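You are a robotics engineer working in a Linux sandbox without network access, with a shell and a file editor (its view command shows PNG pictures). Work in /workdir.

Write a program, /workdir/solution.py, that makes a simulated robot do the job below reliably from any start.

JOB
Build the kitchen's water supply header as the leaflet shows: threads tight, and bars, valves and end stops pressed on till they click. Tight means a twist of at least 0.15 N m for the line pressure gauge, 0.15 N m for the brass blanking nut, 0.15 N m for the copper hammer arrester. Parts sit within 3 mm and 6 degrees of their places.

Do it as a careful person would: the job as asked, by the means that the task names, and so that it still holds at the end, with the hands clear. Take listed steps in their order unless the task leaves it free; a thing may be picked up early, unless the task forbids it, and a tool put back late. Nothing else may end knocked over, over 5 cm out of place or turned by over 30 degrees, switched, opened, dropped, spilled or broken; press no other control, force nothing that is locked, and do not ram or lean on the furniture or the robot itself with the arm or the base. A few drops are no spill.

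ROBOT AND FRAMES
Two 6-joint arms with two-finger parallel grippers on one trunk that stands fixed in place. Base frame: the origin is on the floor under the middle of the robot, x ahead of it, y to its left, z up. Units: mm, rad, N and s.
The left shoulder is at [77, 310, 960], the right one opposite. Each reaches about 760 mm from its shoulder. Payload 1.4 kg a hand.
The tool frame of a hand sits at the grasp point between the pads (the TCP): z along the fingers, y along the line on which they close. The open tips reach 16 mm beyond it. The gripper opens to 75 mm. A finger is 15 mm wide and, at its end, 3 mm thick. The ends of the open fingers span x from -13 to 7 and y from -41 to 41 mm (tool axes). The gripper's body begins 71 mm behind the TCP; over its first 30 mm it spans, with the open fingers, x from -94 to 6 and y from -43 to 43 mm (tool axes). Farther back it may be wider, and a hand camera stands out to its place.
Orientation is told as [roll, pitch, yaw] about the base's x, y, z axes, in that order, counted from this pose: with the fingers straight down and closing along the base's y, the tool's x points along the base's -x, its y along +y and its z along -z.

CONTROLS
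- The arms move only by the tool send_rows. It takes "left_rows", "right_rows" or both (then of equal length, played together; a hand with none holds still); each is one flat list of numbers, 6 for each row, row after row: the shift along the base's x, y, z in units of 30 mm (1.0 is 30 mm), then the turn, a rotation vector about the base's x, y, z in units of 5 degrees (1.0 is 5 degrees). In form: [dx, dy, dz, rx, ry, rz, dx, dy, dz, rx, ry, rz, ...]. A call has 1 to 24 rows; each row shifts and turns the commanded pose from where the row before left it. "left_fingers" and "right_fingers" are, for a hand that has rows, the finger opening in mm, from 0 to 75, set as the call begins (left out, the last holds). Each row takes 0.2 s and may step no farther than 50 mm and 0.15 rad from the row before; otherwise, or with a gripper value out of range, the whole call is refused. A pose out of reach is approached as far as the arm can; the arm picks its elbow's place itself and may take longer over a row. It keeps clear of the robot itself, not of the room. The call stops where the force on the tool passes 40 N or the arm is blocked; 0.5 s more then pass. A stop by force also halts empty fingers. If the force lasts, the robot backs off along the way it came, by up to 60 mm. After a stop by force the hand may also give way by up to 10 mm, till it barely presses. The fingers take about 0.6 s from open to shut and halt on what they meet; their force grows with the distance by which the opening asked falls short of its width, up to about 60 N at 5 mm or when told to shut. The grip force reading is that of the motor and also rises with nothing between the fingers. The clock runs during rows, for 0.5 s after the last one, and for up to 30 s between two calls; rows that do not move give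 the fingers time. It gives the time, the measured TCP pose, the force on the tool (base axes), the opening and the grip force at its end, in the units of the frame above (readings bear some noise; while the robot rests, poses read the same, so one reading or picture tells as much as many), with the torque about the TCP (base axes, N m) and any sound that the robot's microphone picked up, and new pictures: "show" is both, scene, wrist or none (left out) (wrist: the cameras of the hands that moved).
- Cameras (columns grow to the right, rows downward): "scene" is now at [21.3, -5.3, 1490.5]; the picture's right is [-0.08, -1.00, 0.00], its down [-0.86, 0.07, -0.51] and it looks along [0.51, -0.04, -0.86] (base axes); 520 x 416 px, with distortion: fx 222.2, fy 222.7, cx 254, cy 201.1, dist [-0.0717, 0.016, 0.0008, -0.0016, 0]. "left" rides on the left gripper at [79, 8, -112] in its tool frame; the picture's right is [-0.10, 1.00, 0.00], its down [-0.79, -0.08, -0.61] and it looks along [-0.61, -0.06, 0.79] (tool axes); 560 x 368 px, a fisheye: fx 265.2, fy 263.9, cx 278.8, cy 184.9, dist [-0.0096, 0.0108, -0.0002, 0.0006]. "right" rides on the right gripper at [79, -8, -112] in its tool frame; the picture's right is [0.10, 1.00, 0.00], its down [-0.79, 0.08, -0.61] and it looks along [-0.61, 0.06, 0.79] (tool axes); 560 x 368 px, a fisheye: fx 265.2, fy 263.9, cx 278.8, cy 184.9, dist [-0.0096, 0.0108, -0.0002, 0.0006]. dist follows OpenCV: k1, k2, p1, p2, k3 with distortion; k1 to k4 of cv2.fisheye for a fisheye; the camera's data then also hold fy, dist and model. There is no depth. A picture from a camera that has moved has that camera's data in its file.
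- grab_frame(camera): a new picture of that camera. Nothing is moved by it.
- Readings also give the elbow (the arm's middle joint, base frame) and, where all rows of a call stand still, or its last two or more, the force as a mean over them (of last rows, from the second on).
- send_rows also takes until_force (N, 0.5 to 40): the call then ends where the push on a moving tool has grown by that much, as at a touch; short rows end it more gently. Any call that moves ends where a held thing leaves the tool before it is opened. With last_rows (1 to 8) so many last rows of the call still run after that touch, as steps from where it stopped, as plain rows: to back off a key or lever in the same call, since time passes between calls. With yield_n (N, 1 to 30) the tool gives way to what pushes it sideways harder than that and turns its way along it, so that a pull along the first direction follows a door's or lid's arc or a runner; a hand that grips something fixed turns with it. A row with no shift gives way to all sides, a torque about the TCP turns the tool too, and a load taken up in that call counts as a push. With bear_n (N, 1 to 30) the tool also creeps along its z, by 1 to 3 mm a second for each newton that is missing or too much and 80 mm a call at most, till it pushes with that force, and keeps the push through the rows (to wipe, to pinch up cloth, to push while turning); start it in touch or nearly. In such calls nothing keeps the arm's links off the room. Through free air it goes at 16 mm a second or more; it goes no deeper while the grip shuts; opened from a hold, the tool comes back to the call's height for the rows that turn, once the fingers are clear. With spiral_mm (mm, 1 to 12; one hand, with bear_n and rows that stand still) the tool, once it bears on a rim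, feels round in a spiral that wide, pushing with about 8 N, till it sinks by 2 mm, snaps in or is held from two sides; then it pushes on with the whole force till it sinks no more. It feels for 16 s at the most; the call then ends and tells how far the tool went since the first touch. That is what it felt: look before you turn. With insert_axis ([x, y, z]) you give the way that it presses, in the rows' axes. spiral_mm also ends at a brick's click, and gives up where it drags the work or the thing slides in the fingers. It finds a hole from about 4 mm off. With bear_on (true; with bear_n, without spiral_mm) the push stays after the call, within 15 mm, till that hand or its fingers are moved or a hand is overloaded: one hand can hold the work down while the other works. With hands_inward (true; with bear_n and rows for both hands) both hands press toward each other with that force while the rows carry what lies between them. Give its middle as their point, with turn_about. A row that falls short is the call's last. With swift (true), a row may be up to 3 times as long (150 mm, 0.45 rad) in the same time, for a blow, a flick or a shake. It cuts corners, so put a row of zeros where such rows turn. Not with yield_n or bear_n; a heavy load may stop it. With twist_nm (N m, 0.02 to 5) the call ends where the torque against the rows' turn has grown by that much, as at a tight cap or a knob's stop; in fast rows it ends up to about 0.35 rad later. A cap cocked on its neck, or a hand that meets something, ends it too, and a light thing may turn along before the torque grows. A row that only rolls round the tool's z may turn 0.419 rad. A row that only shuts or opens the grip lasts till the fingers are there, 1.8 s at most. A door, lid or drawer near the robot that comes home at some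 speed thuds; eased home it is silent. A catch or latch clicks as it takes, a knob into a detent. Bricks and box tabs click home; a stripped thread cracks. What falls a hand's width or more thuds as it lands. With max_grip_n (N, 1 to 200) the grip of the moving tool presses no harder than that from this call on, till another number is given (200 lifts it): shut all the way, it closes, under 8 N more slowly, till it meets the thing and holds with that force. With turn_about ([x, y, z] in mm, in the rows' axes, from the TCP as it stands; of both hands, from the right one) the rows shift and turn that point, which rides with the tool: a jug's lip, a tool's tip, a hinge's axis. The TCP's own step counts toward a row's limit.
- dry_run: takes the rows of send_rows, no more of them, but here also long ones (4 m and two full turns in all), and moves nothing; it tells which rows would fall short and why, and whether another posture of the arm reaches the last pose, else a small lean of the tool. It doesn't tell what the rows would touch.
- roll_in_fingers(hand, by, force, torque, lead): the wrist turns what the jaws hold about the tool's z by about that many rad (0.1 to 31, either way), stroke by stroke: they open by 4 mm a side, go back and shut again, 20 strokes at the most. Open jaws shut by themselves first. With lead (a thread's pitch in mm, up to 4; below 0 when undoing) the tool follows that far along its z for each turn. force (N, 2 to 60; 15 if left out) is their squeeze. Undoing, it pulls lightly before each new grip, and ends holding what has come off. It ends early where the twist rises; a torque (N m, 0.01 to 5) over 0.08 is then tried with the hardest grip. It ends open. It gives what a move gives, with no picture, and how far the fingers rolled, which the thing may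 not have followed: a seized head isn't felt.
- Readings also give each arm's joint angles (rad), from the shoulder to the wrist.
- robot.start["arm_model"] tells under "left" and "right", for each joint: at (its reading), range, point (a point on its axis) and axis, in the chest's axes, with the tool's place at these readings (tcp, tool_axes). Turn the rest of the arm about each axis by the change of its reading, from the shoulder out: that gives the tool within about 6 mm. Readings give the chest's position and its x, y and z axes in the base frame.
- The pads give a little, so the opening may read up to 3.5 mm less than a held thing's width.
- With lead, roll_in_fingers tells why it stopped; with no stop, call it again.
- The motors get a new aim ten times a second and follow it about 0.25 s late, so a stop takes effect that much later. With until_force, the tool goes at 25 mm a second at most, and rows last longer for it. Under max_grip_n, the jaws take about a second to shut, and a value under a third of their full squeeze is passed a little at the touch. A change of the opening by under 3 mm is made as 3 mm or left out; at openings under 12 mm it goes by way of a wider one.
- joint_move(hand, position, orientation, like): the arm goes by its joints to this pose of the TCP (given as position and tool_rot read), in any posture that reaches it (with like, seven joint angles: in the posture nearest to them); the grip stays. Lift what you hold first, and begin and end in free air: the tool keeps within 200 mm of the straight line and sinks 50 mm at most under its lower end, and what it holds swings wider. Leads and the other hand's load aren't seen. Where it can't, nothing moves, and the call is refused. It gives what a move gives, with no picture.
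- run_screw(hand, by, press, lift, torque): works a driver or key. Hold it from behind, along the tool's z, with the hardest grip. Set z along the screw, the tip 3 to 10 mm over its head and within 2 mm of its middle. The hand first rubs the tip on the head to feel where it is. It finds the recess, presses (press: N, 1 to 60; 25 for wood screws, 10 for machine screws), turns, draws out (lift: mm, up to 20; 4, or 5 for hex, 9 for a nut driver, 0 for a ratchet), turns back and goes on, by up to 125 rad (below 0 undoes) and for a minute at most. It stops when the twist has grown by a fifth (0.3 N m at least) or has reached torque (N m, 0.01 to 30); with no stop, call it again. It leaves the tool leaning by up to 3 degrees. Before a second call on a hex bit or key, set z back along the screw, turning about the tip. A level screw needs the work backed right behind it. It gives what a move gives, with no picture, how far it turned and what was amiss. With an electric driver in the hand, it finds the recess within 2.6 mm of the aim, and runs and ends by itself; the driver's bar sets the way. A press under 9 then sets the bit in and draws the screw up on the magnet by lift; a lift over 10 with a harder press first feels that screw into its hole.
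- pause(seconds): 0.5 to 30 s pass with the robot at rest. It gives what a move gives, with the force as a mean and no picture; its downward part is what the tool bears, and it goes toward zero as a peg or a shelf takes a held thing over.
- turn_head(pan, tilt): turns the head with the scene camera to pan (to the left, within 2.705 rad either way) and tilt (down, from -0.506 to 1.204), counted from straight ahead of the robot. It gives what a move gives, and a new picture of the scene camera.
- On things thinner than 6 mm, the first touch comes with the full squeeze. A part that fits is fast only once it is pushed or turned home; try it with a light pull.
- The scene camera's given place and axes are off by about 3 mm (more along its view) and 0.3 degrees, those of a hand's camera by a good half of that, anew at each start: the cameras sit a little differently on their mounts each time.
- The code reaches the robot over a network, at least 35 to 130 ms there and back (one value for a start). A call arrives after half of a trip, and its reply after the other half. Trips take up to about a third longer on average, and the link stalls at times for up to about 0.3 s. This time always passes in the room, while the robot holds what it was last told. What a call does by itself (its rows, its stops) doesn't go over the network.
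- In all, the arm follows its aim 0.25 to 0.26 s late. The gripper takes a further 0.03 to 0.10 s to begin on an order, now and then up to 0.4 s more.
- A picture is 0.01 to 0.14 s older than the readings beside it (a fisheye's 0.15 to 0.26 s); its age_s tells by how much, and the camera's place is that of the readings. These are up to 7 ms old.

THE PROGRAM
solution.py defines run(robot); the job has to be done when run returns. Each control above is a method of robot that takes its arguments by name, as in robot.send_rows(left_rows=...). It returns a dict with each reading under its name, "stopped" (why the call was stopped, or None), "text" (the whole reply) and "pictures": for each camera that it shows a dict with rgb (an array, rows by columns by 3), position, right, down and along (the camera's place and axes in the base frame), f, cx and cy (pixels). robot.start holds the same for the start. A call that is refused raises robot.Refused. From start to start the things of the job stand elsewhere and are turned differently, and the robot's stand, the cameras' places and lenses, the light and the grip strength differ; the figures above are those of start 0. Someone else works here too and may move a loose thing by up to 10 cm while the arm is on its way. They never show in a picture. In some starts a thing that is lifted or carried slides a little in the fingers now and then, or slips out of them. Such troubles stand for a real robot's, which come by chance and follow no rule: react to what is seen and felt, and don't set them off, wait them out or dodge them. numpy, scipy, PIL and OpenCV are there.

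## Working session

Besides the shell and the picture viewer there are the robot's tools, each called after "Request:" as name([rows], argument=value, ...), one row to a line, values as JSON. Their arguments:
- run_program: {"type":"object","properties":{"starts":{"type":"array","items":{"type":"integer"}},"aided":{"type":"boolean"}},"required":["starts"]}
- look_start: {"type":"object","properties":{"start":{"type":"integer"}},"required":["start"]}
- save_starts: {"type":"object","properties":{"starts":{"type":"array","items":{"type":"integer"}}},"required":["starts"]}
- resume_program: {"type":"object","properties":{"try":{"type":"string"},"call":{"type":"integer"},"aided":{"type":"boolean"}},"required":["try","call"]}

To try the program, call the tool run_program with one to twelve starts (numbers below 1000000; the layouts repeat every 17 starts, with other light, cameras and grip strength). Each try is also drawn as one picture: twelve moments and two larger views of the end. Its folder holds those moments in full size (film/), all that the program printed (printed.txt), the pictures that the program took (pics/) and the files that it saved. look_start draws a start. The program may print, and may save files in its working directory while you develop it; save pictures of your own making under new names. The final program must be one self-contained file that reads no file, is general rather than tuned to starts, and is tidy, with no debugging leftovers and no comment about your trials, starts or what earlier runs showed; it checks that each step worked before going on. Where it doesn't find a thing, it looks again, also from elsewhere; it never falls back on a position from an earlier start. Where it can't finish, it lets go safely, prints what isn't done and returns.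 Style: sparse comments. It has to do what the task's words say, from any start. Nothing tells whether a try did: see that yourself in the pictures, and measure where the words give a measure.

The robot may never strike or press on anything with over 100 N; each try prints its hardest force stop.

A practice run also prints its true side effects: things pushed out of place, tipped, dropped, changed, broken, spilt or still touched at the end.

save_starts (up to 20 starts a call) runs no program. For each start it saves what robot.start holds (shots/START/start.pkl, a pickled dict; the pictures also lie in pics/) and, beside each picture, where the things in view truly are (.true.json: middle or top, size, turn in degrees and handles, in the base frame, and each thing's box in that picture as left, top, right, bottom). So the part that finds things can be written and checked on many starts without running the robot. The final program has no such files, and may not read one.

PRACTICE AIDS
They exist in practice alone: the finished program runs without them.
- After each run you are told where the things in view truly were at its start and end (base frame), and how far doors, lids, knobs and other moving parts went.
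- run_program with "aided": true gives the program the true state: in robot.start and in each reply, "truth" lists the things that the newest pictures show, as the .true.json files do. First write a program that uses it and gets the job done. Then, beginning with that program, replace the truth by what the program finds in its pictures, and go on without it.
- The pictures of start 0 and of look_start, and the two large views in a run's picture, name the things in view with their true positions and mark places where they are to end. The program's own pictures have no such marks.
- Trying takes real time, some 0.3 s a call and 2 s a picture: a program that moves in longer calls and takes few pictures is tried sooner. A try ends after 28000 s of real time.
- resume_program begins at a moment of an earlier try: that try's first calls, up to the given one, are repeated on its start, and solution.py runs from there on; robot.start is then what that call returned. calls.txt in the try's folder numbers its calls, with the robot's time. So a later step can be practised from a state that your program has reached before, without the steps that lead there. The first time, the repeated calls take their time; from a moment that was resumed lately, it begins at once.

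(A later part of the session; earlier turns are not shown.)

```bash
cd /workdir && ls && wc -l src/*.py dev/*.py && cat src/a_base.py src/b_shapes.py
```

```text
dev
pics
runs
shots
solution.py
src
start0
up.py
v
   201 src/a_base.py
   232 src/b_shapes.py
   345 src/c_world.py
   304 src/d_arm.py
   104 src/e_plan.py
   215 src/f_work.py
   275 src/g_find.py
    54 dev/ba.py
    36 dev/cam.py
    15 dev/core.py
    29 dev/ex.py
    35 dev/fit2.py
    61 dev/fitdims.py
    98 dev/harness.py
    17 dev/jl.py
    49 dev/kfit.py
    28 dev/kin.py
    62 dev/sfm.py
     6 dev/sh.py
    20 dev/sheet.py
    53 dev/t1.py
    15 dev/t2.py
     7 dev/t3.py
    26 dev/t4.py
    32 dev/t5.py
    30 dev/world.py
  2349 total
import copy
import itertools

import cv2
import numpy as np
from numpy.linalg import norm
from scipy.spatial import ConvexHull
from scipy.spatial.transform import Rotation

DEG = np.pi / 180
EX, EY, EZ = np.eye(3)
FINGERS_DOWN = np.diag([-1.0, 1.0, -1.0])


# ---------------------------------------------------------------- geometry

def unit(v):
    v = np.asarray(v, float)
    return v / (norm(v, axis=-1, keepdims=True) + 1e-12)


def cross(a, b):
    a, b = np.asarray(a, float), np.asarray(b, float)
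    return a[..., [1, 2, 0]] * b[..., [2, 0, 1]] - a[..., [2, 0, 1]] * b[..., [1, 2, 0]]


def skew(v):
    return np.array([[0, -v[2], v[1]], [v[2], 0, -v[0]], [-v[1], v[0], 0.0]])


def rot(w):
    return cv2.Rodrigues(np.array(w, float))[0]


def rotvec(R):
    return Rotation.from_matrix(R).as_rotvec()


def pose(p=(0, 0, 0), R=None):
    T = np.eye(4)
    T[:3, 3] = p
    if R is not None:
        T[:3, :3] = R
    return T


def inverse(T):
    return pose(-T[:3, :3].T @ T[:3, 3], T[:3, :3].T)


def apply(T, points):
    return np.asarray(points, float) @ T[:3, :3].T + T[:3, 3]


def nudged(T, step):
    return pose(T[:3, 3] + step[:3], rot(step[3:]) @ T[:3, :3])


def shifted(T, shift):
    return pose(T[:3, 3] + shift, T[:3, :3])


def difference(A, B):
    return np.r_[A[:3, 3] - B[:3, 3], rotvec(A[:3, :3] @ B[:3, :3].T)]


def lever(arm):
    """Carries a small shift and turn over to a point that lies `arm` away."""
    M = np.eye(6)
    M[:3, 3:] = -skew(arm)
    return M


def both(R):
    return np.kron(np.eye(2), R)


def upright(p, yaw=0.0):
    return pose(p, rot(EZ * yaw))


def heading(v):
    return np.arctan2(v[1], v[0])


def wrap(angle, period=2 * np.pi):
    return (angle + period / 2) % period - period / 2


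def angle_between(a, b):
    return np.arctan2(norm(cross(a, b)), np.dot(a, b))


def turn_onto(a, b):
    return rot(unit(cross(a, b)) * angle_between(a, b))


def tool_pose(p, yaw, tilt):
    return pose(p, rot(EZ * yaw) @ rot(-EY * tilt) @ FINGERS_DOWN)


def nearest_rotation(M):
    u, _, v = np.linalg.svd(np.array(M, float))
    return u @ v


class Lens:
    def __init__(self, picture):
        self.f = np.array([picture["f"], picture.get("fy", picture["f"])])
        self.c = np.array([picture["cx"], picture["cy"]])
        self.k = np.r_[picture.get("dist", []), np.zeros(5)]
        self.fisheye = picture.get("model") == "fisheye"

    def project(self, X):
        k = self.k
        if self.fisheye:
            r = np.hypot(X[..., 0], X[..., 1]) + 1e-9
            t = np.arctan2(r, X[..., 2])
            s = t * t
            t = t * (1 + s * (k[0] + s * (k[1] + s * (k[2] + s * k[3]))))
            return X[..., :2] * (t / r)[..., None] * self.f + self.c
        z = np.maximum(X[..., 2], 1e-3)
        x, y = np.clip(X[..., 0] / z, -2, 2), np.clip(X[..., 1] / z, -2, 2)
        s = x * x + y * y
        g = 1 + s * (k[0] + s * (k[1] + s * k[4]))
        return np.stack([x * g + 2 * k[2] * x * y + k[3] * (s + 2 * x * x),
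                         y * g + 2 * k[3] * x * y + k[2] * (s + 2 * y * y)], -1) * self.f + self.c

    def rays(self, uv):
        m = (uv - self.c) / self.f
        for _ in range(8):
            if self.fisheye:
                t = norm(m, axis=-1, keepdims=True) + 1e-9
                X = np.concatenate([m * np.sin(t) / t, np.cos(t)], -1)
            else:
                X = np.concatenate([m, np.ones_like(m[..., :1])], -1)
            m = m + (uv - self.project(X)) / self.f
        return unit(X)

    def slopes(self, X):
        return np.stack([self.project(X + 0.05 * e) - self.project(X - 0.05 * e) for e in np.eye(3)], -1) * 10


def camera_pose(picture):
    axes = np.array([picture["right"], picture["down"], picture["along"]], float).T
    return pose(picture["position"], nearest_rotation(axes))


class Chain:
    """Kinematics of one arm: a swivel, three parallel hinges, the wrist's yaw and its roll."""

    JOINTS = [0, 1, 3, 4, 5, 6]
    SQUARE = np.array([0, 90, 90, 0, 90, 0]) * DEG
    LINK_WEIGHTS = np.array([11.8, 9.8, 3.9, 3.9, 6.9])

    def __init__(self, start, side):
        model = start["arm_model"][side]
        chest = np.array(start["chest position"], float)
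        self.zero = self.start_q = np.array(model["at"])[self.JOINTS]
        self.low, self.high = np.array(model["range"])[self.JOINTS].T
        self.points = np.array(model["point"])[self.JOINTS] + chest
        self.axes = unit(np.array(model["axis"])[self.JOINTS])
        self.tool = self.start_tool = pose(model["tcp"] + chest, nearest_rotation(np.array(model["tool_axes"]).T))
        tool, J, p = self.forward(self.SQUARE)
        p[:, 1], p[5, 0] = p[0, 1], p[3, 0]
        self.zero, self.points, self.axes = self.SQUARE, p, np.round(J[3:].T)
        self.tool = pose([tool[0, 3], p[0, 1], tool[2, 3]], FINGERS_DOWN)

    def forward(self, q):
        R, t = np.eye(3), np.zeros(3)
        points, axes = np.empty((6, 3)), np.empty((6, 3))
        for i in range(6):
            points[i], axes[i] = R @ self.points[i] + t, R @ self.axes[i]
            Q = rot(axes[i] * (q[i] - self.zero[i]))
            R, t = Q @ R, Q @ (t - points[i]) + points[i]
        T = pose(t, R) @ self.tool
        return T, np.vstack([cross(axes, T[:3, 3] - points).T, axes.T]), points

    def gravity(self, q):
        T, J, p = self.forward(q)
        centres = np.vstack([(p[1:4] + p[2:5]) / 2, p[5], apply(T, [-35, 0, -95])])
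        moments = cross(centres[None] - p[:, None], -EZ) * self.LINK_WEIGHTS[None, :, None] / 1000
        return np.triu(np.einsum("ijk,ki->ij", moments, J[3:]), -1).sum(1)

    def solve(self, T):
        """Joint angles for one tool pose or many; the elbow is straight where a pose is too far off."""
        p = self.points
        R = T[..., :3, :3] @ FINGERS_DOWN
        wrist = T[..., :3, 3] + R @ ([p[3, 0], p[3, 1], p[4, 2]] - self.tool[:3, 3]) - p[0]
        swivel = np.arctan2(wrist[..., 1], wrist[..., 0])
        c, s = np.cos(swivel)[..., None], np.sin(swivel)[..., None]
        ahead, aside = c * R[..., 0, :] + s * R[..., 1, :], c * R[..., 1, :] - s * R[..., 0, :]
        pitch = np.arctan2(ahead[..., 2], R[..., 2, 2])
        shoulder, upper, fore, neck = (p[i, 0] - p[j, 0] - 1j * (p[i, 2] - p[j, 2]) for i, j in ((1, 0), (2, 1), (3, 2), (4, 3)))
        span = norm(wrist[..., :2], axis=-1) - 1j * wrist[..., 2] - shoulder - 1j * neck.imag * np.exp(1j * pitch)
        elbow = np.arccos(np.clip((abs(span) ** 2 - abs(upper) ** 2 - abs(fore) ** 2) / (2 * abs(upper * fore)), -1, 1))
        second = elbow - np.angle(fore / upper)
        first = np.angle(span / (upper + fore * np.exp(1j * second)))
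        turns = [swivel, first, second, wrap(pitch - first - second),
                 -np.arcsin(np.clip(aside[..., 2], -1, 1)), np.arctan2(aside[..., 0], aside[..., 1])]
        return self.SQUARE + np.stack(turns, -1) * self.axes.sum(1)
# ---------------------------------------------------------------- shapes of the things

ROW = 50
BENCH_HEIGHT = 740
PORTS = (-90, -30, 30, 90)
FITTINGS = {"red": ("valve", "valve", "nut", "arrester"), "blue": ("valve", "valve", "valve", "gauge")}
PAINTS = {
    "red": (165, 42, 38), "blue": (42, 76, 160), "green": (62, 80, 62), "wood": (175, 148, 112),
    "black": (36, 35, 36), "brass": (160, 115, 42), "copper": (150, 75, 35), "white": (205, 203, 200),
    "red bore": (70, 14, 12), "blue bore": (14, 26, 70), "grey": (130, 130, 125), "bench": (155, 122, 85),
    "brass bore": (80, 55, 22),
}
PAINT = {name: i for i, name in enumerate(PAINTS)}
METAL = np.isin(list(PAINTS), ["brass", "copper", "grey", "brass bore"])
ALONG_X = pose(R=rot(EY * np.pi / 2))
RING = np.array([rot(EZ * i * np.pi / 10)[:, 0] for i in range(20)])
CLUSTER = np.vstack([np.zeros(3), RING[::5]])


def colour_features(rgb):
    r, g, b = np.moveaxis(np.log(np.asarray(rgb, np.float32) + 14), -1, 0)
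    return np.stack([r - g, b - g, 0.15 * (r + g + b)], -1)


TINTS = colour_features(list(PAINTS.values()))


class Shape:
    """Convex solids, with points on their edges and on the axes of their round faces."""

    def __init__(self):
        self.solids, self.edges, self.barrels, self.parts, self.balls, self.marks = [], [], [], [], [], []

    def solid(self, corners, paint):
        planes = ConvexHull(corners).equations
        planes = planes[np.unique(np.round(planes, 3), axis=0, return_index=True)[1]]
        middle = (corners.min(0) + corners.max(0)) / 2
        self.solids.append((planes, PAINT[paint], middle, norm(corners - middle, axis=1).max()))
        self.parts.append(corners)

    def line(self, a, b, spacing=3.0):
        a, b = np.array(a, float), np.array(b, float)
        length = norm(b - a)
        if length > 3.5:
            count = int(np.clip(length / spacing - 0.2, 1, 24))
            self.edges += [np.r_[a + (b - a) * (i + 1) / (count + 1), unit(b - a)] for i in range(count)]

    def prism(self, outline, z0, z1, paint, inset=1.0):
        low, high = (np.c_[outline * k, np.full(len(outline), z)] for k, z in ((1, z0), (inset, z1)))
        self.solid(np.vstack([low, high]), paint)
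        for i in range(len(outline)):
            self.line(high[i - 1], high[i])
            self.line(low[i], high[i])
            if z1 - z0 > 3:
                self.line(low[i - 1], low[i])

    def box(self, x, y, z, paint):
        self.prism(np.array([[x[0], y[0]], [x[1], y[0]], [x[1], y[1]], [x[0], y[1]]], float), *z, paint)

    def hexagon(self, flats, z0, z1, paint, inset=1.0):
        a = (np.arange(6) + 0.5) * np.pi / 3
        self.prism(np.c_[np.cos(a), np.sin(a)] * flats / np.sqrt(3), z0, z1, paint, inset)

    def lathe(self, profile, paint, frame=np.eye(4), rims=None):
        self.solid(apply(frame, np.vstack([RING * r + EZ * z for z, r in profile])), paint)
        for i in range(len(profile)) if rims is None else rims:
            z, r = profile[i]
            self.edges += list(np.c_[apply(frame, RING * r + EZ * z), cross(EZ, RING) @ frame[:3, :3].T])
        for (z0, r0), (z1, r1) in zip(profile, profile[1:]):
            if r0 == r1 and z1 - z0 > 3:
                count = int(np.clip((z1 - z0) / 3 - 0.2, 1, 20))
                self.barrels += [np.r_[apply(frame, EZ * z), frame[:3, 2], r0]
                                 for z in np.linspace(z0, z1, count + 2)[1:-1]]

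    def mark(self, paint, points):
        """Points at which a picture from above shows this paint."""
        self.marks += [(PAINT[paint], point) for point in points]

    def done(self):
        self.edges, self.barrels = np.reshape(self.edges, (-1, 6)), np.reshape(self.barrels, (-1, 7))
        self.corners = np.vstack(self.parts)
        self.skin = self.edges[np.unique(np.round(self.edges[:, :3] / 6), axis=0, return_index=True)[1], :3]
        self.middle = (self.corners.min(0) + self.corners.max(0)) / 2
        self.reach = norm(self.corners - self.middle, axis=1).max()
        return self

    def outline(self, eye):
        centre, axis, radius = self.barrels[:, :3], self.barrels[:, 3:6], self.barrels[:, 6:]
        toward = eye - centre
        toward -= axis * (toward * axis).sum(1, keepdims=True)
        sine = np.minimum(radius / (norm(toward, axis=1, keepdims=True) + 1e-9), 1)
        front, side = unit(toward) * sine * radius, cross(axis, unit(toward)) * np.sqrt(1 - sine ** 2) * radius
        edges = [self.edges, np.c_[centre + front + side, axis], np.c_[centre + front - side, axis]]
        for centre, radius in self.balls:
            sine, facing = min(radius / norm(eye - centre), 1), turn_onto(EZ, eye - centre)
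            rim = (RING * np.sqrt(1 - sine ** 2) + EZ * sine) * radius
            edges.append(np.c_[centre + rim @ facing.T, cross(EZ, RING) @ facing.T])
        edges = np.vstack(edges)
        return edges[:, :3], edges[:, 3:]

    def cast(self, eye, rays):
        depth, paint = np.full(len(rays), np.inf), np.full(len(rays), -1)
        for planes, colour, middle, reach in self.solids:
            toward = middle - eye
            near = np.flatnonzero(rays @ toward > np.sqrt(max(toward @ toward - reach ** 2, 0)) - 1e-6
                                  if toward @ toward > reach ** 2 else np.ones(len(rays)))
            if len(near):
                closing = rays[near] @ planes[:, :3].T
                t = -(planes[:, :3] @ eye + planes[:, 3]) / np.where(closing == 0, 1e-12, closing)
                enter, leave = np.where(closing < 0, t, 0).max(1), np.where(closing >= 0, t, np.inf).min(1)
                hit = (enter < leave) & (enter < depth[near])
                depth[near[hit]], paint[near[hit]] = enter[hit], colour
        return depth, paint

    def distance(self, points):
        return np.min([(points @ planes[:, :3].T + planes[:, 3]).max(-1) for planes, *_ in self.solids], 0)


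def board_shape():
    s = Shape()
    s.box((-104.2, 104.2), (-170.2, 170.2), (-16, 0), "wood")
    for x, paint in ((ROW, "red"), (-ROW, "blue")):
        s.box((x - 9.8, x + 9.8), (-100, 100), (0, 0.2), paint)
        s.mark(paint, [(x, y, 0) for y in (0, -92, -45, 45, 92)])
        for end in (1, -1):
            for wall in (1, -1):
                s.box((x + wall * 14.8, x + wall * 18.9), (end * 112.6, end * 130), (0, 29.5), "black")
            s.box((x - 14.8, x + 14.8), (end * 112.6, end * 136.8), (0, 7.1), "black")
            s.box((x - 18.2, x + 18.2), (end * 136.8, end * 139.5), (0, 12.1), "black")
    return s.done()


def bar_shape(paint):
    s = Shape()
    s.box((-134.7, 134.7), (-13.4, 13.4), (0, 27.7), paint)
    s.lathe([(-156.5, 7.1), (-134.7, 7.1)], "brass", shifted(ALONG_X, EZ * 13.9))
    for x, fitting in zip(PORTS, FITTINGS[paint]):
        if fitting == "valve":
            s.lathe([(27.7, 7.8), (44.1, 7.8), (45.6, 6.3)], "copper", pose(EX * x), rims=(0, 2))
        else:
            s.lathe([(27.7, 7.5), (39.2, 7.5)], "brass", pose(EX * x))
    s.mark(paint, [(x, 0, 20) for x in (0, -120, -60, 60, 120)])
    s.mark("brass", [(-146, 0, 14)])
    return s.done()


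def valve_shape(paint):
    s = Shape()
    s.lathe([(0, 13), (58, 13)], paint)
    s.lathe([(1.5, 13.1), (6, 13.1)], "brass", rims=(1,))
    s.lathe([(52, 13.1), (56.5, 13.1)], "brass", rims=(0,))
    s.lathe([(-0.1, 7.8), (0, 7.8)], paint + " bore", rims=(0,))
    s.lathe([(58, 7.8), (58.1, 7.8)], paint + " bore", rims=(1,))
    s.lathe([(12, 3.5), (18.4, 3.5)], "brass", shifted(ALONG_X, EZ * 29), rims=())
    s.box((18.4, 25), (-3.3, 3.3), (13.8, 44.3), "black")
    s.mark(paint, [(0, y, z) for y in (0, -7, 7) for z in (29, 13, 45)])
    return s.done()


def pipe_shape(paint):
    s = Shape()
    s.lathe([(0, 7.7), (75, 7.7)], paint)
    s.lathe([(21.1, 7.8), (24.5, 7.8)], "black")
    s.lathe([(-0.1, 5.8), (0, 5.8)], paint + " bore", rims=(0,))
    s.lathe([(75, 5.8), (75.1, 5.8)], paint + " bore", rims=(1,))
    s.mark(paint, [(0, 0, z) for z in (37, 10, 52, 67)])
    return s.done()


def stop_shape():
    s = Shape()
    s.lathe([(0, 12.25), (3.9, 12.25)], "grey", rims=(0,))
    s.lathe([(3.9, 12.3), (22.8, 12.3), (26, 9.5)], "brass")
    s.lathe([(-0.1, 7.7), (0, 7.7)], "brass bore", rims=(0,))
    s.mark("brass", CLUSTER * 7 + EZ * 15)
    return s.done()


def nut_shape():
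    s = Shape()
    s.hexagon(25.15, 0, 21, "brass")
    s.hexagon(25.15, 21, 22.9, "brass", inset=0.87)
    s.lathe([(-0.1, 7.7), (0, 7.7)], "brass bore", rims=(0,))
    s.mark("brass", CLUSTER * 7 + EZ * 13)
    return s.done()


def gauge_shape():
    s = Shape()
    s.hexagon(25.1, 0, 14.1, "brass")
    s.lathe([(14.1, 6.8), (27.4, 6.8)], "brass", rims=())
    s.lathe([(27.4, 24.65), (48.1, 24.65)], "black")
    s.lathe([(48.1, 22.25), (48.3, 22.25)], "white", rims=(1,))
    s.mark("white", CLUSTER * 13 + EZ * 48)
    return s.done()


def arrester_shape():
    s = Shape()
    s.hexagon(25.1, 0, 14.75, "brass")
    dome = [(91.5 + 12.33 * np.sin(a), 12.33 * np.cos(a)) for a in np.radians([0, 25, 50, 75])]
    s.lathe([(14.75, 12.33)] + dome, "copper", rims=(0,))
    s.balls.append((EZ * 91.5, 12.33))
    s.mark("copper", [(0, 0, z) for z in (52, 30, 72, 92)])
    return s.done()


def tray_shape(racked):
    s = Shape()
    s.box((-140, 140), (-90, 90), (-9.2, 0), "green")
    if racked:
        s.box((-134.8, 134.8), (51.2, 84.8), (0, 19), "wood")
    for x in np.linspace(-112, 112, 5) if racked else (-84, 0, 84):
        s.lathe([(0, 6.1), (9.4, 6.1)], "wood", pose([x, 2 if racked else -2, 0]), rims=(1,))
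    s.mark("green", itertools.product((-28, -130, -84, 28, 84, 130), (30, -30, -45), [0]))
    return s.done()


SHAPES = dict(bar=bar_shape, valve=valve_shape, pipe=pipe_shape, stop=stop_shape, nut=nut_shape,
              gauge=gauge_shape, arrester=arrester_shape)


def hand_shape(gap):
    """The hand with some room to spare, for what it hides in a picture."""
    s = Shape()
    for side in (1, -1):
        y = gap / 2
        tip = [[x, y + t, 18] for x in (8.5, -6) for t in (-0.8, 3.5)]
        root = [[x, y + t, z] for x in (10, -80) for t in (-0.8, 30) for z in (-50, -72)]
        s.solid(np.array(tip + root) * [1, side, 1], "black")
    s.solid(np.array(list(itertools.product((12, -94), (-50, 50), (-62, -160)))), "black")
    return s.done()
```

```bash
cd /workdir && cat src/c_world.py
```

```text
# ---------------------------------------------------------------- seeing

def spd_inverse(M):
    scale = 1 / np.sqrt(np.diag(M))
    scale = scale[:, None] * scale[None]
    return np.linalg.inv(M * scale) * scale


def spread(mm, degrees):
    return np.diag(np.r_[np.broadcast_to(mm, 3), np.broadcast_to(degrees, 3) * DEG] ** 2)


def sample(image, uv):
    flat = uv.reshape(-1, uv.shape[-2], 2).astype(np.float32)
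    out = cv2.remap(image, flat, None, cv2.INTER_LINEAR, borderMode=cv2.BORDER_REPLICATE)
    return out.reshape(uv.shape[:-1] + (-1,))


class Angles:
    """Six uncertain joint angles."""

    def __init__(self, value=np.zeros(6)):
        self.value = value

    def move(self, step):
        self.value = self.value + step


class Frame:
    """An uncertain pose."""

    def __init__(self, T):
        self.value = T

    def move(self, step):
        self.value = nudged(self.value, step)


class Stance:
    """An arm at rest: its readings, and how the true joints differ from them."""

    def __init__(self, arm, q, gap, slack):
        self.arm, self.q, self.gap, self.slack = arm, q, gap, slack
        self.known = None

    def carry(self, frame):
        """Pose of a frame that rides on the tool, and its slopes against each unknown."""
        q = self.q + self.arm.offsets.value + self.slack.value
        if self.known is None or (self.known[0] != q).any():
            self.known = (q, *self.arm.chain.forward(q))
        _, tool, J, _ = self.known
        base = self.arm.base.value
        tool = base @ shifted(tool, -self.arm.chain.points[0])
        T = tool @ frame.value
        J = lever(T[:3, 3] - tool[:3, 3]) @ both(base[:3, :3]) @ J
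        return T, [(self.arm.offsets, J), (self.slack, J), (frame, both(tool[:3, :3])),
                   (self.arm.base, lever(T[:3, 3] - base[:3, 3]))]

    def tool(self):
        return self.carry(Frame(np.eye(4)))[0]


class Thing:
    def __init__(self, kind, colour, shape, frame=None, holder=None):
        self.kind, self.colour, self.shape, self.frame, self.holder = kind, colour, shape, frame, holder
        self.name = f"{colour} {kind}".strip()

    @property
    def T(self):
        return self.holder.stance.carry(self.frame)[0] if self.holder else self.frame.value

    @property
    def p(self):
        return self.T[:3, 3]


class Shot:
    def __init__(self, picture, mount, arm, stances):
        self.lens, self.mount, self.arm, self.stances = Lens(picture), mount, arm, stances
        self.rgb = np.ascontiguousarray(np.asarray(picture["rgb"], np.uint8)[..., :3])
        self.blurs = {}

    def camera(self):
        if self.arm:
            return self.stances[self.arm].carry(self.mount)
        return self.mount.value, [(self.mount, np.eye(6))]

    def relative(self, frame, holder):
        """Pose of a frame as the camera sees it, and its slopes against each unknown."""
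        C, camera_slopes = self.camera()
        T, slopes = self.stances[holder].carry(frame) if holder else (frame.value, [(frame, np.eye(6))])
        turn = both(C[:3, :3].T)
        back = -turn @ lever(T[:3, 3] - C[:3, 3])
        return inverse(C) @ T, [(u, turn @ J) for u, J in slopes] + [(u, back @ J) for u, J in camera_slopes]

    def tints(self, uv, blur):
        if blur not in self.blurs:
            smooth = cv2.GaussianBlur(colour_features(self.rgb), (0, 0), blur)
            self.blurs[blur] = np.clip(smooth * 48 + 128.5, 0, 255).astype(np.uint8)
        return (sample(self.blurs[blur], uv).astype(np.float32) - 128) / 48

    def shows(self, uv, margin=4):
        size = np.array(self.rgb.shape[1::-1])
        inside = ((uv > margin) & (uv < size - 1 - margin)).all(-1)
        return inside & (norm(uv - size / 2, axis=-1) < 0.51 * size[0]) if self.lens.fisheye else inside


class Outline:
    """The edges of a thing that a shot should show, with the paints on their two sides."""

    def __init__(self, shot, thing, scenery, reach=1.5):
        self.shot, self.thing = shot, thing
        self.T, self.slopes = shot.relative(thing.frame, thing.holder)
        points, along = thing.shape.outline(inverse(self.T)[:3, 3])
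        X = apply(self.T, points)
        uv = shot.lens.project(X)
        keep = shot.shows(uv) & (X[:, 2] > 5)
        X, uv, along = X[keep], uv[keep], along[keep] @ self.T[:3, :3].T
        optics = shot.lens.slopes(X)
        along = np.einsum("nij,nj->ni", optics, along)
        normal = unit(along) @ np.array([[0, 1], [-1, 0]])
        rays = np.vstack([unit(X), shot.lens.rays(np.vstack([uv - reach * normal, uv + reach * normal]))])
        own, paint = self.cast(thing.shape, self.T, rays)
        depth, clear = own.copy(), np.ones(len(rays), bool)
        far = np.tile(norm(X, axis=1), 3)
        toward = unit(apply(self.T, thing.shape.middle))
        cone = np.arccos(np.clip(rays @ toward, -1, 1)).max(initial=0)
        for other, shape, T in scenery:
            middle = apply(T, shape.middle)
            if other is thing or (norm(middle) > shape.reach and
                                  angle_between(middle, toward) > cone + np.arcsin(shape.reach / norm(middle))):
                continue
            t, colour = self.cast(shape, T, rays)
            paint, depth = np.where(t < depth, colour, paint), np.minimum(t, depth)
            clear &= t > far - 2.5
        paint = np.where(paint < 0, PAINT["bench"], paint).reshape(3, -1)
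        mine = (np.isfinite(own) & (own <= depth)).reshape(3, -1)
        free = (own > far - 1.2).reshape(3, -1)[0] & (mine[1] | mine[2])
        telling = (paint[1] != paint[2]) | METAL[paint[1]]
        keep = free & telling & clear.reshape(3, -1).all(0) & (norm(along, axis=1) * far[:len(X)] > 0.15 * shot.lens.f[0])
        cells = np.c_[np.floor(uv / 2), np.floor(wrap(np.arctan2(*normal.T), np.pi) / 0.8)]
        first = np.flatnonzero(keep)[np.unique(cells[keep], axis=0, return_index=True)[1]]
        self.X, self.uv, self.normal, self.paints = X[first], uv[first], normal[first], paint[1:, first]
        self.outward = (mine[1] * 1.0 - mine[2])[first]
        self.contrast = TINTS[self.paints[1]] - TINTS[self.paints[0]]
        self.shiny = METAL[self.paints].any(0)
        self.optics = np.concatenate([optics[first], cross((self.X - self.T[:3, 3])[:, None], optics[first])], 2)
        self.J = np.einsum("ni,nij->nj", self.normal, self.optics)

    @staticmethod
    def cast(shape, T, rays):
        return shape.cast(inverse(T)[:3, 3], rays @ T[:3, :3])

    def agreement(self, step):
        """How well colour steps across the edges match the expected ones, from 0 to 1."""
        want, size = norm(self.contrast, axis=1) + 1e-6, norm(step, axis=-1) + 1e-6
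        along = (step * self.contrast).sum(-1) / want
        match = np.clip(2.5 * along / (want + 0.15), 0, 1) * np.clip(2 * along / size - 0.6, 0, 1)
        return np.maximum(match, np.where(self.shiny, 0.45, 0.08) * np.clip(size / 0.3, 0, 1))

    def scores(self, twists, width):
        pick = self.uv + np.einsum("nij,kj->kni", self.optics, twists)
        after, before = (self.shot.tints(pick + k * width * self.normal, 0.45 * width) for k in (1, -1))
        return self.agreement(after - before).sum(1)

    def find_edges(self, span):
        offsets = np.arange(-span - 2, span + 2.01, 0.5)
        line = self.uv + offsets[:, None, None] * self.normal
        aside = self.normal[:, ::-1] * [1, -1]
        rgb = sum(sample(self.shot.rgb, line + k * aside).astype(np.float32) for k in (-1, 0, 1)) / 3
        rgb = cv2.GaussianBlur(rgb, (1, 5), sigmaX=0, sigmaY=1.0)
        sharp, tint = norm(rgb[2:] - rgb[:-2], axis=2), colour_features(rgb)
        before, here, after = sharp[2:-4], sharp[3:-3], sharp[4:-2]
        weight = self.agreement(tint[7:-1] - tint[1:-7]) * (here > before) * (here >= after) * np.clip(here / 6, 0, 1)
        weight *= np.sqrt(here / (cv2.dilate(here, np.ones((9, 1), np.uint8)) + 1e-6))
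        place = offsets[4:-4, None] + 0.25 * (before - after) / np.minimum(before - 2 * here + after, -1e-6)
        best = np.argsort(-weight, axis=0)[:3]
        self.found, self.weight = np.take_along_axis(place, best, 0), np.take_along_axis(weight, best, 0)

    def pull(self, twist, doubt):
        """Normal equations for the thing's pose, from the edges found near the outline after this twist."""
        variance = 0.3 ** 2 + doubt
        off = self.found - self.J @ twist
        likely = self.weight * np.exp(-0.5 * off ** 2 / (variance + 0.35 ** 2))
        share = likely / (likely.sum(0) + 0.12)
        self.held = share.sum(0)
        off = (share * off).sum(0) / (self.held + 1e-9)
        w = self.held / variance
        # Blur widens a whole outline and shading shifts it; such errors don't average out along it.
        A = np.c_[self.J, 0.2 * self.outward, 0.12 * self.normal, off]
        M = A.T @ (A * w[:, None])
        M = M - M[:, 6:9] @ np.linalg.solve(M[6:9, 6:9] + np.eye(3), M[6:9])
        return M[:6, :6], M[:6, 9]


class Sighting:
    def __init__(self, outline, twist):
        self.shot, self.thing = outline.shot, outline.thing
        self.frame, self.holder = self.thing.frame, self.thing.holder
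        self.T = nudged(outline.T, twist)
        self.H, self.g = outline.pull(twist, 0)
        self.count, self.held = len(outline.uv), outline.held.sum()


def quality(sightings):
    return sum(s.held for s in sightings) / (sum(s.count for s in sightings) + 4)


class World:
    """A joint estimate of the arms' errors, the cameras' mounts and the poses of all things."""

    def __init__(self):
        self.unknowns, self.things, self.sightings = [], [], []
        self.info, self.away, self.covariance = np.zeros((0, 0)), np.zeros(0), None
        self.random = np.random.default_rng(0)

    def rows(self, unknowns):
        return np.concatenate([6 * self.unknowns.index(u) + np.arange(6) for u in unknowns])

    def add(self, unknown, noise, links=()):
        """Takes in an unknown that is a sum of linked ones and of this noise."""
        self.unknowns.append(unknown)
        self.info, self.away = np.pad(self.info, (0, 6)), np.pad(self.away, (0, 6))
        rows = self.rows([unknown] + [u for u, _ in links])
        A = np.hstack([np.eye(6)] + [-M for _, M in links])
        np.add.at(self.info, np.ix_(rows, rows), A.T @ spd_inverse(noise) @ A)
        self.away[-6:] = -A @ self.away[rows]
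        self.covariance = None
        return unknown

    def normal_equations(self):
        H, g = self.info.copy(), -self.info @ self.away
        for s in self.sightings:
            T, slopes = s.shot.relative(s.frame, s.holder)
            rows, G = self.rows([u for u, _ in slopes]), np.hstack([J for _, J in slopes])
            np.add.at(H, np.ix_(rows, rows), G.T @ s.H @ G)
            np.add.at(g, rows, G.T @ (s.g - s.H @ difference(T, s.T)))
        return H, g

    def relax(self, rounds=2):
        for _ in range(rounds):
            H, g = self.normal_equations()
            self.covariance = spd_inverse(H)
            step = self.covariance @ g
            self.away = self.away + step
            for unknown, part in zip(self.unknowns, step.reshape(-1, 6)):
                unknown.move(part)

    def doubt(self, unknowns):
        if self.covariance is None:
            self.covariance = spd_inverse(self.normal_equations()[0])
        rows = self.rows(unknowns)
        return self.covariance[np.ix_(rows, rows)]

    def settle(self, needed):
        """Folds the sightings into the estimate and forgets the unknowns that are no longer needed."""
        needed = [u for u in self.unknowns if u in needed]
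        self.covariance = self.doubt(needed)
        self.unknowns, self.sightings = needed, []
        self.info, self.away = spd_inverse(self.covariance), np.zeros(6 * len(needed))

    def scenery(self, shot, also=()):
        to_camera = inverse(shot.camera()[0])
        items = [(t, t.shape, shot.relative(t.frame, t.holder)[0]) for t in dict.fromkeys([*self.things, *also])]
        return items + [(None, stance.arm.cover(stance.gap), to_camera @ stance.tool()) for stance in shot.stances.values()]

    def outlines(self, shots, things, reach=1.5, least=5):
        found = []
        for shot in shots:
            scenery = self.scenery(shot, things)
            for thing, shape, T in scenery:
                middle = apply(T, shape.middle)
                if thing in things and (norm(middle) < 2 * shape.reach or middle[2] > 0 and shot.shows(
                        shot.lens.project(middle), -shot.lens.f[0] * shape.reach / norm(middle))):
                    outline = Outline(shot, thing, scenery, reach)
                    if len(outline.uv) >= least:
                        found.append(outline)
        return found

    @staticmethod
    def gains(outline, unknowns):
        G = np.zeros((6, len(unknowns), 6))
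        for u, J in outline.slopes:
            G[:, unknowns.index(u)] += J
        return G.reshape(6, -1)

    def match(self, shots, things, widths=(), rounds=2):
        """Fits the things' outlines to the shots, after a search at these blurs. Leaves the estimate as it was."""
        unknowns = list(dict.fromkeys(u for s in shots for t in things for u, _ in s.relative(t.frame, t.holder)[1]))
        values = [u.value for u in unknowns]
        covariance = self.doubt(unknowns)
        info, moved, sightings = spd_inverse(covariance), np.zeros(len(covariance)), []

        def advance(step):
            moved[:] += step
            for u, part in zip(unknowns, step.reshape(-1, 6)):
                u.move(part)

        for width in widths:
            outlines = self.outlines(shots, things, min(width, 2.0))
            if outlines:
                step, covariance = self.search(outlines, unknowns, covariance, info, moved, width)
                advance(step)
        for turn in range(rounds):
            outlines = self.outlines(shots, things)
            gains = [self.gains(o, unknowns) for o in outlines]
            doubts = [np.minimum(np.einsum("ni,ij,nj->n", o.J, G @ covariance @ G.T, o.J), 9 / 9 ** turn)
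                      for o, G in zip(outlines, gains)]
            for o, doubt in zip(outlines, doubts):
                o.find_edges(np.clip(np.ceil(2.5 * np.sqrt(doubt.max())), 3, 7))
            step = np.zeros(len(moved))
            for cooling in (1, 1, 0.4, 0.15, 0.05, 0, 0)[3 * (turn > 0):]:
                H, g = info.copy(), -info @ (moved + step)
                for o, G, doubt in zip(outlines, gains, doubts):
                    own_H, own_g = o.pull(G @ step, cooling * doubt)
                    H, g = H + G.T @ own_H @ G, g + G.T @ own_g
                step += spd_inverse(H) @ g
            sightings = [Sighting(o, G @ step) for o, G in zip(outlines, gains)]
            advance(step)
        for u, value in zip(unknowns, values):
            u.value = value
        return sightings

    def search(self, outlines, unknowns, covariance, info, moved, width):
        """Tries many poses within the doubt, and narrows it around the best."""
        gains = [self.gains(o, unknowns) for o in outlines]
        root = np.linalg.cholesky(covariance)
        seen = sum(root.T @ G.T @ o.J.T @ o.J @ G @ root for o, G in zip(outlines, gains))
        count = sum(len(o.uv) for o in outlines)
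        sizes, ways = np.linalg.eigh(seen / count)
        sizes, ways = np.sqrt(np.maximum(sizes, 1e-9)) / width, root @ ways
        wide = sizes > 0.25
        best, scale = np.zeros(wide.sum()), np.ones(wide.sum())
        for tries in (int(np.clip(60 * np.prod(1 + 2 * sizes[wide]), 100, 4000)), 200) if wide.any() else ():
            z = best + self.random.normal(size=(tries, len(best))) * scale * (np.arange(tries) > 0)[:, None]
            steps = z @ ways[:, wide].T
            score = sum(o.scores(steps @ G.T, width) for o, G in zip(outlines, gains)) / count
            score -= 0.004 * np.einsum("ki,ki->k", (moved + steps) @ info, moved + steps)
            best, scale = z[score.argmax()], np.minimum(1, 0.5 / sizes[wide])
        narrow = ways * np.minimum(1, 0.7 / sizes)
        return ways[:, wide] @ best, narrow @ narrow.T

    def accept(self, sightings):
        self.sightings += sightings
        self.relax()
```

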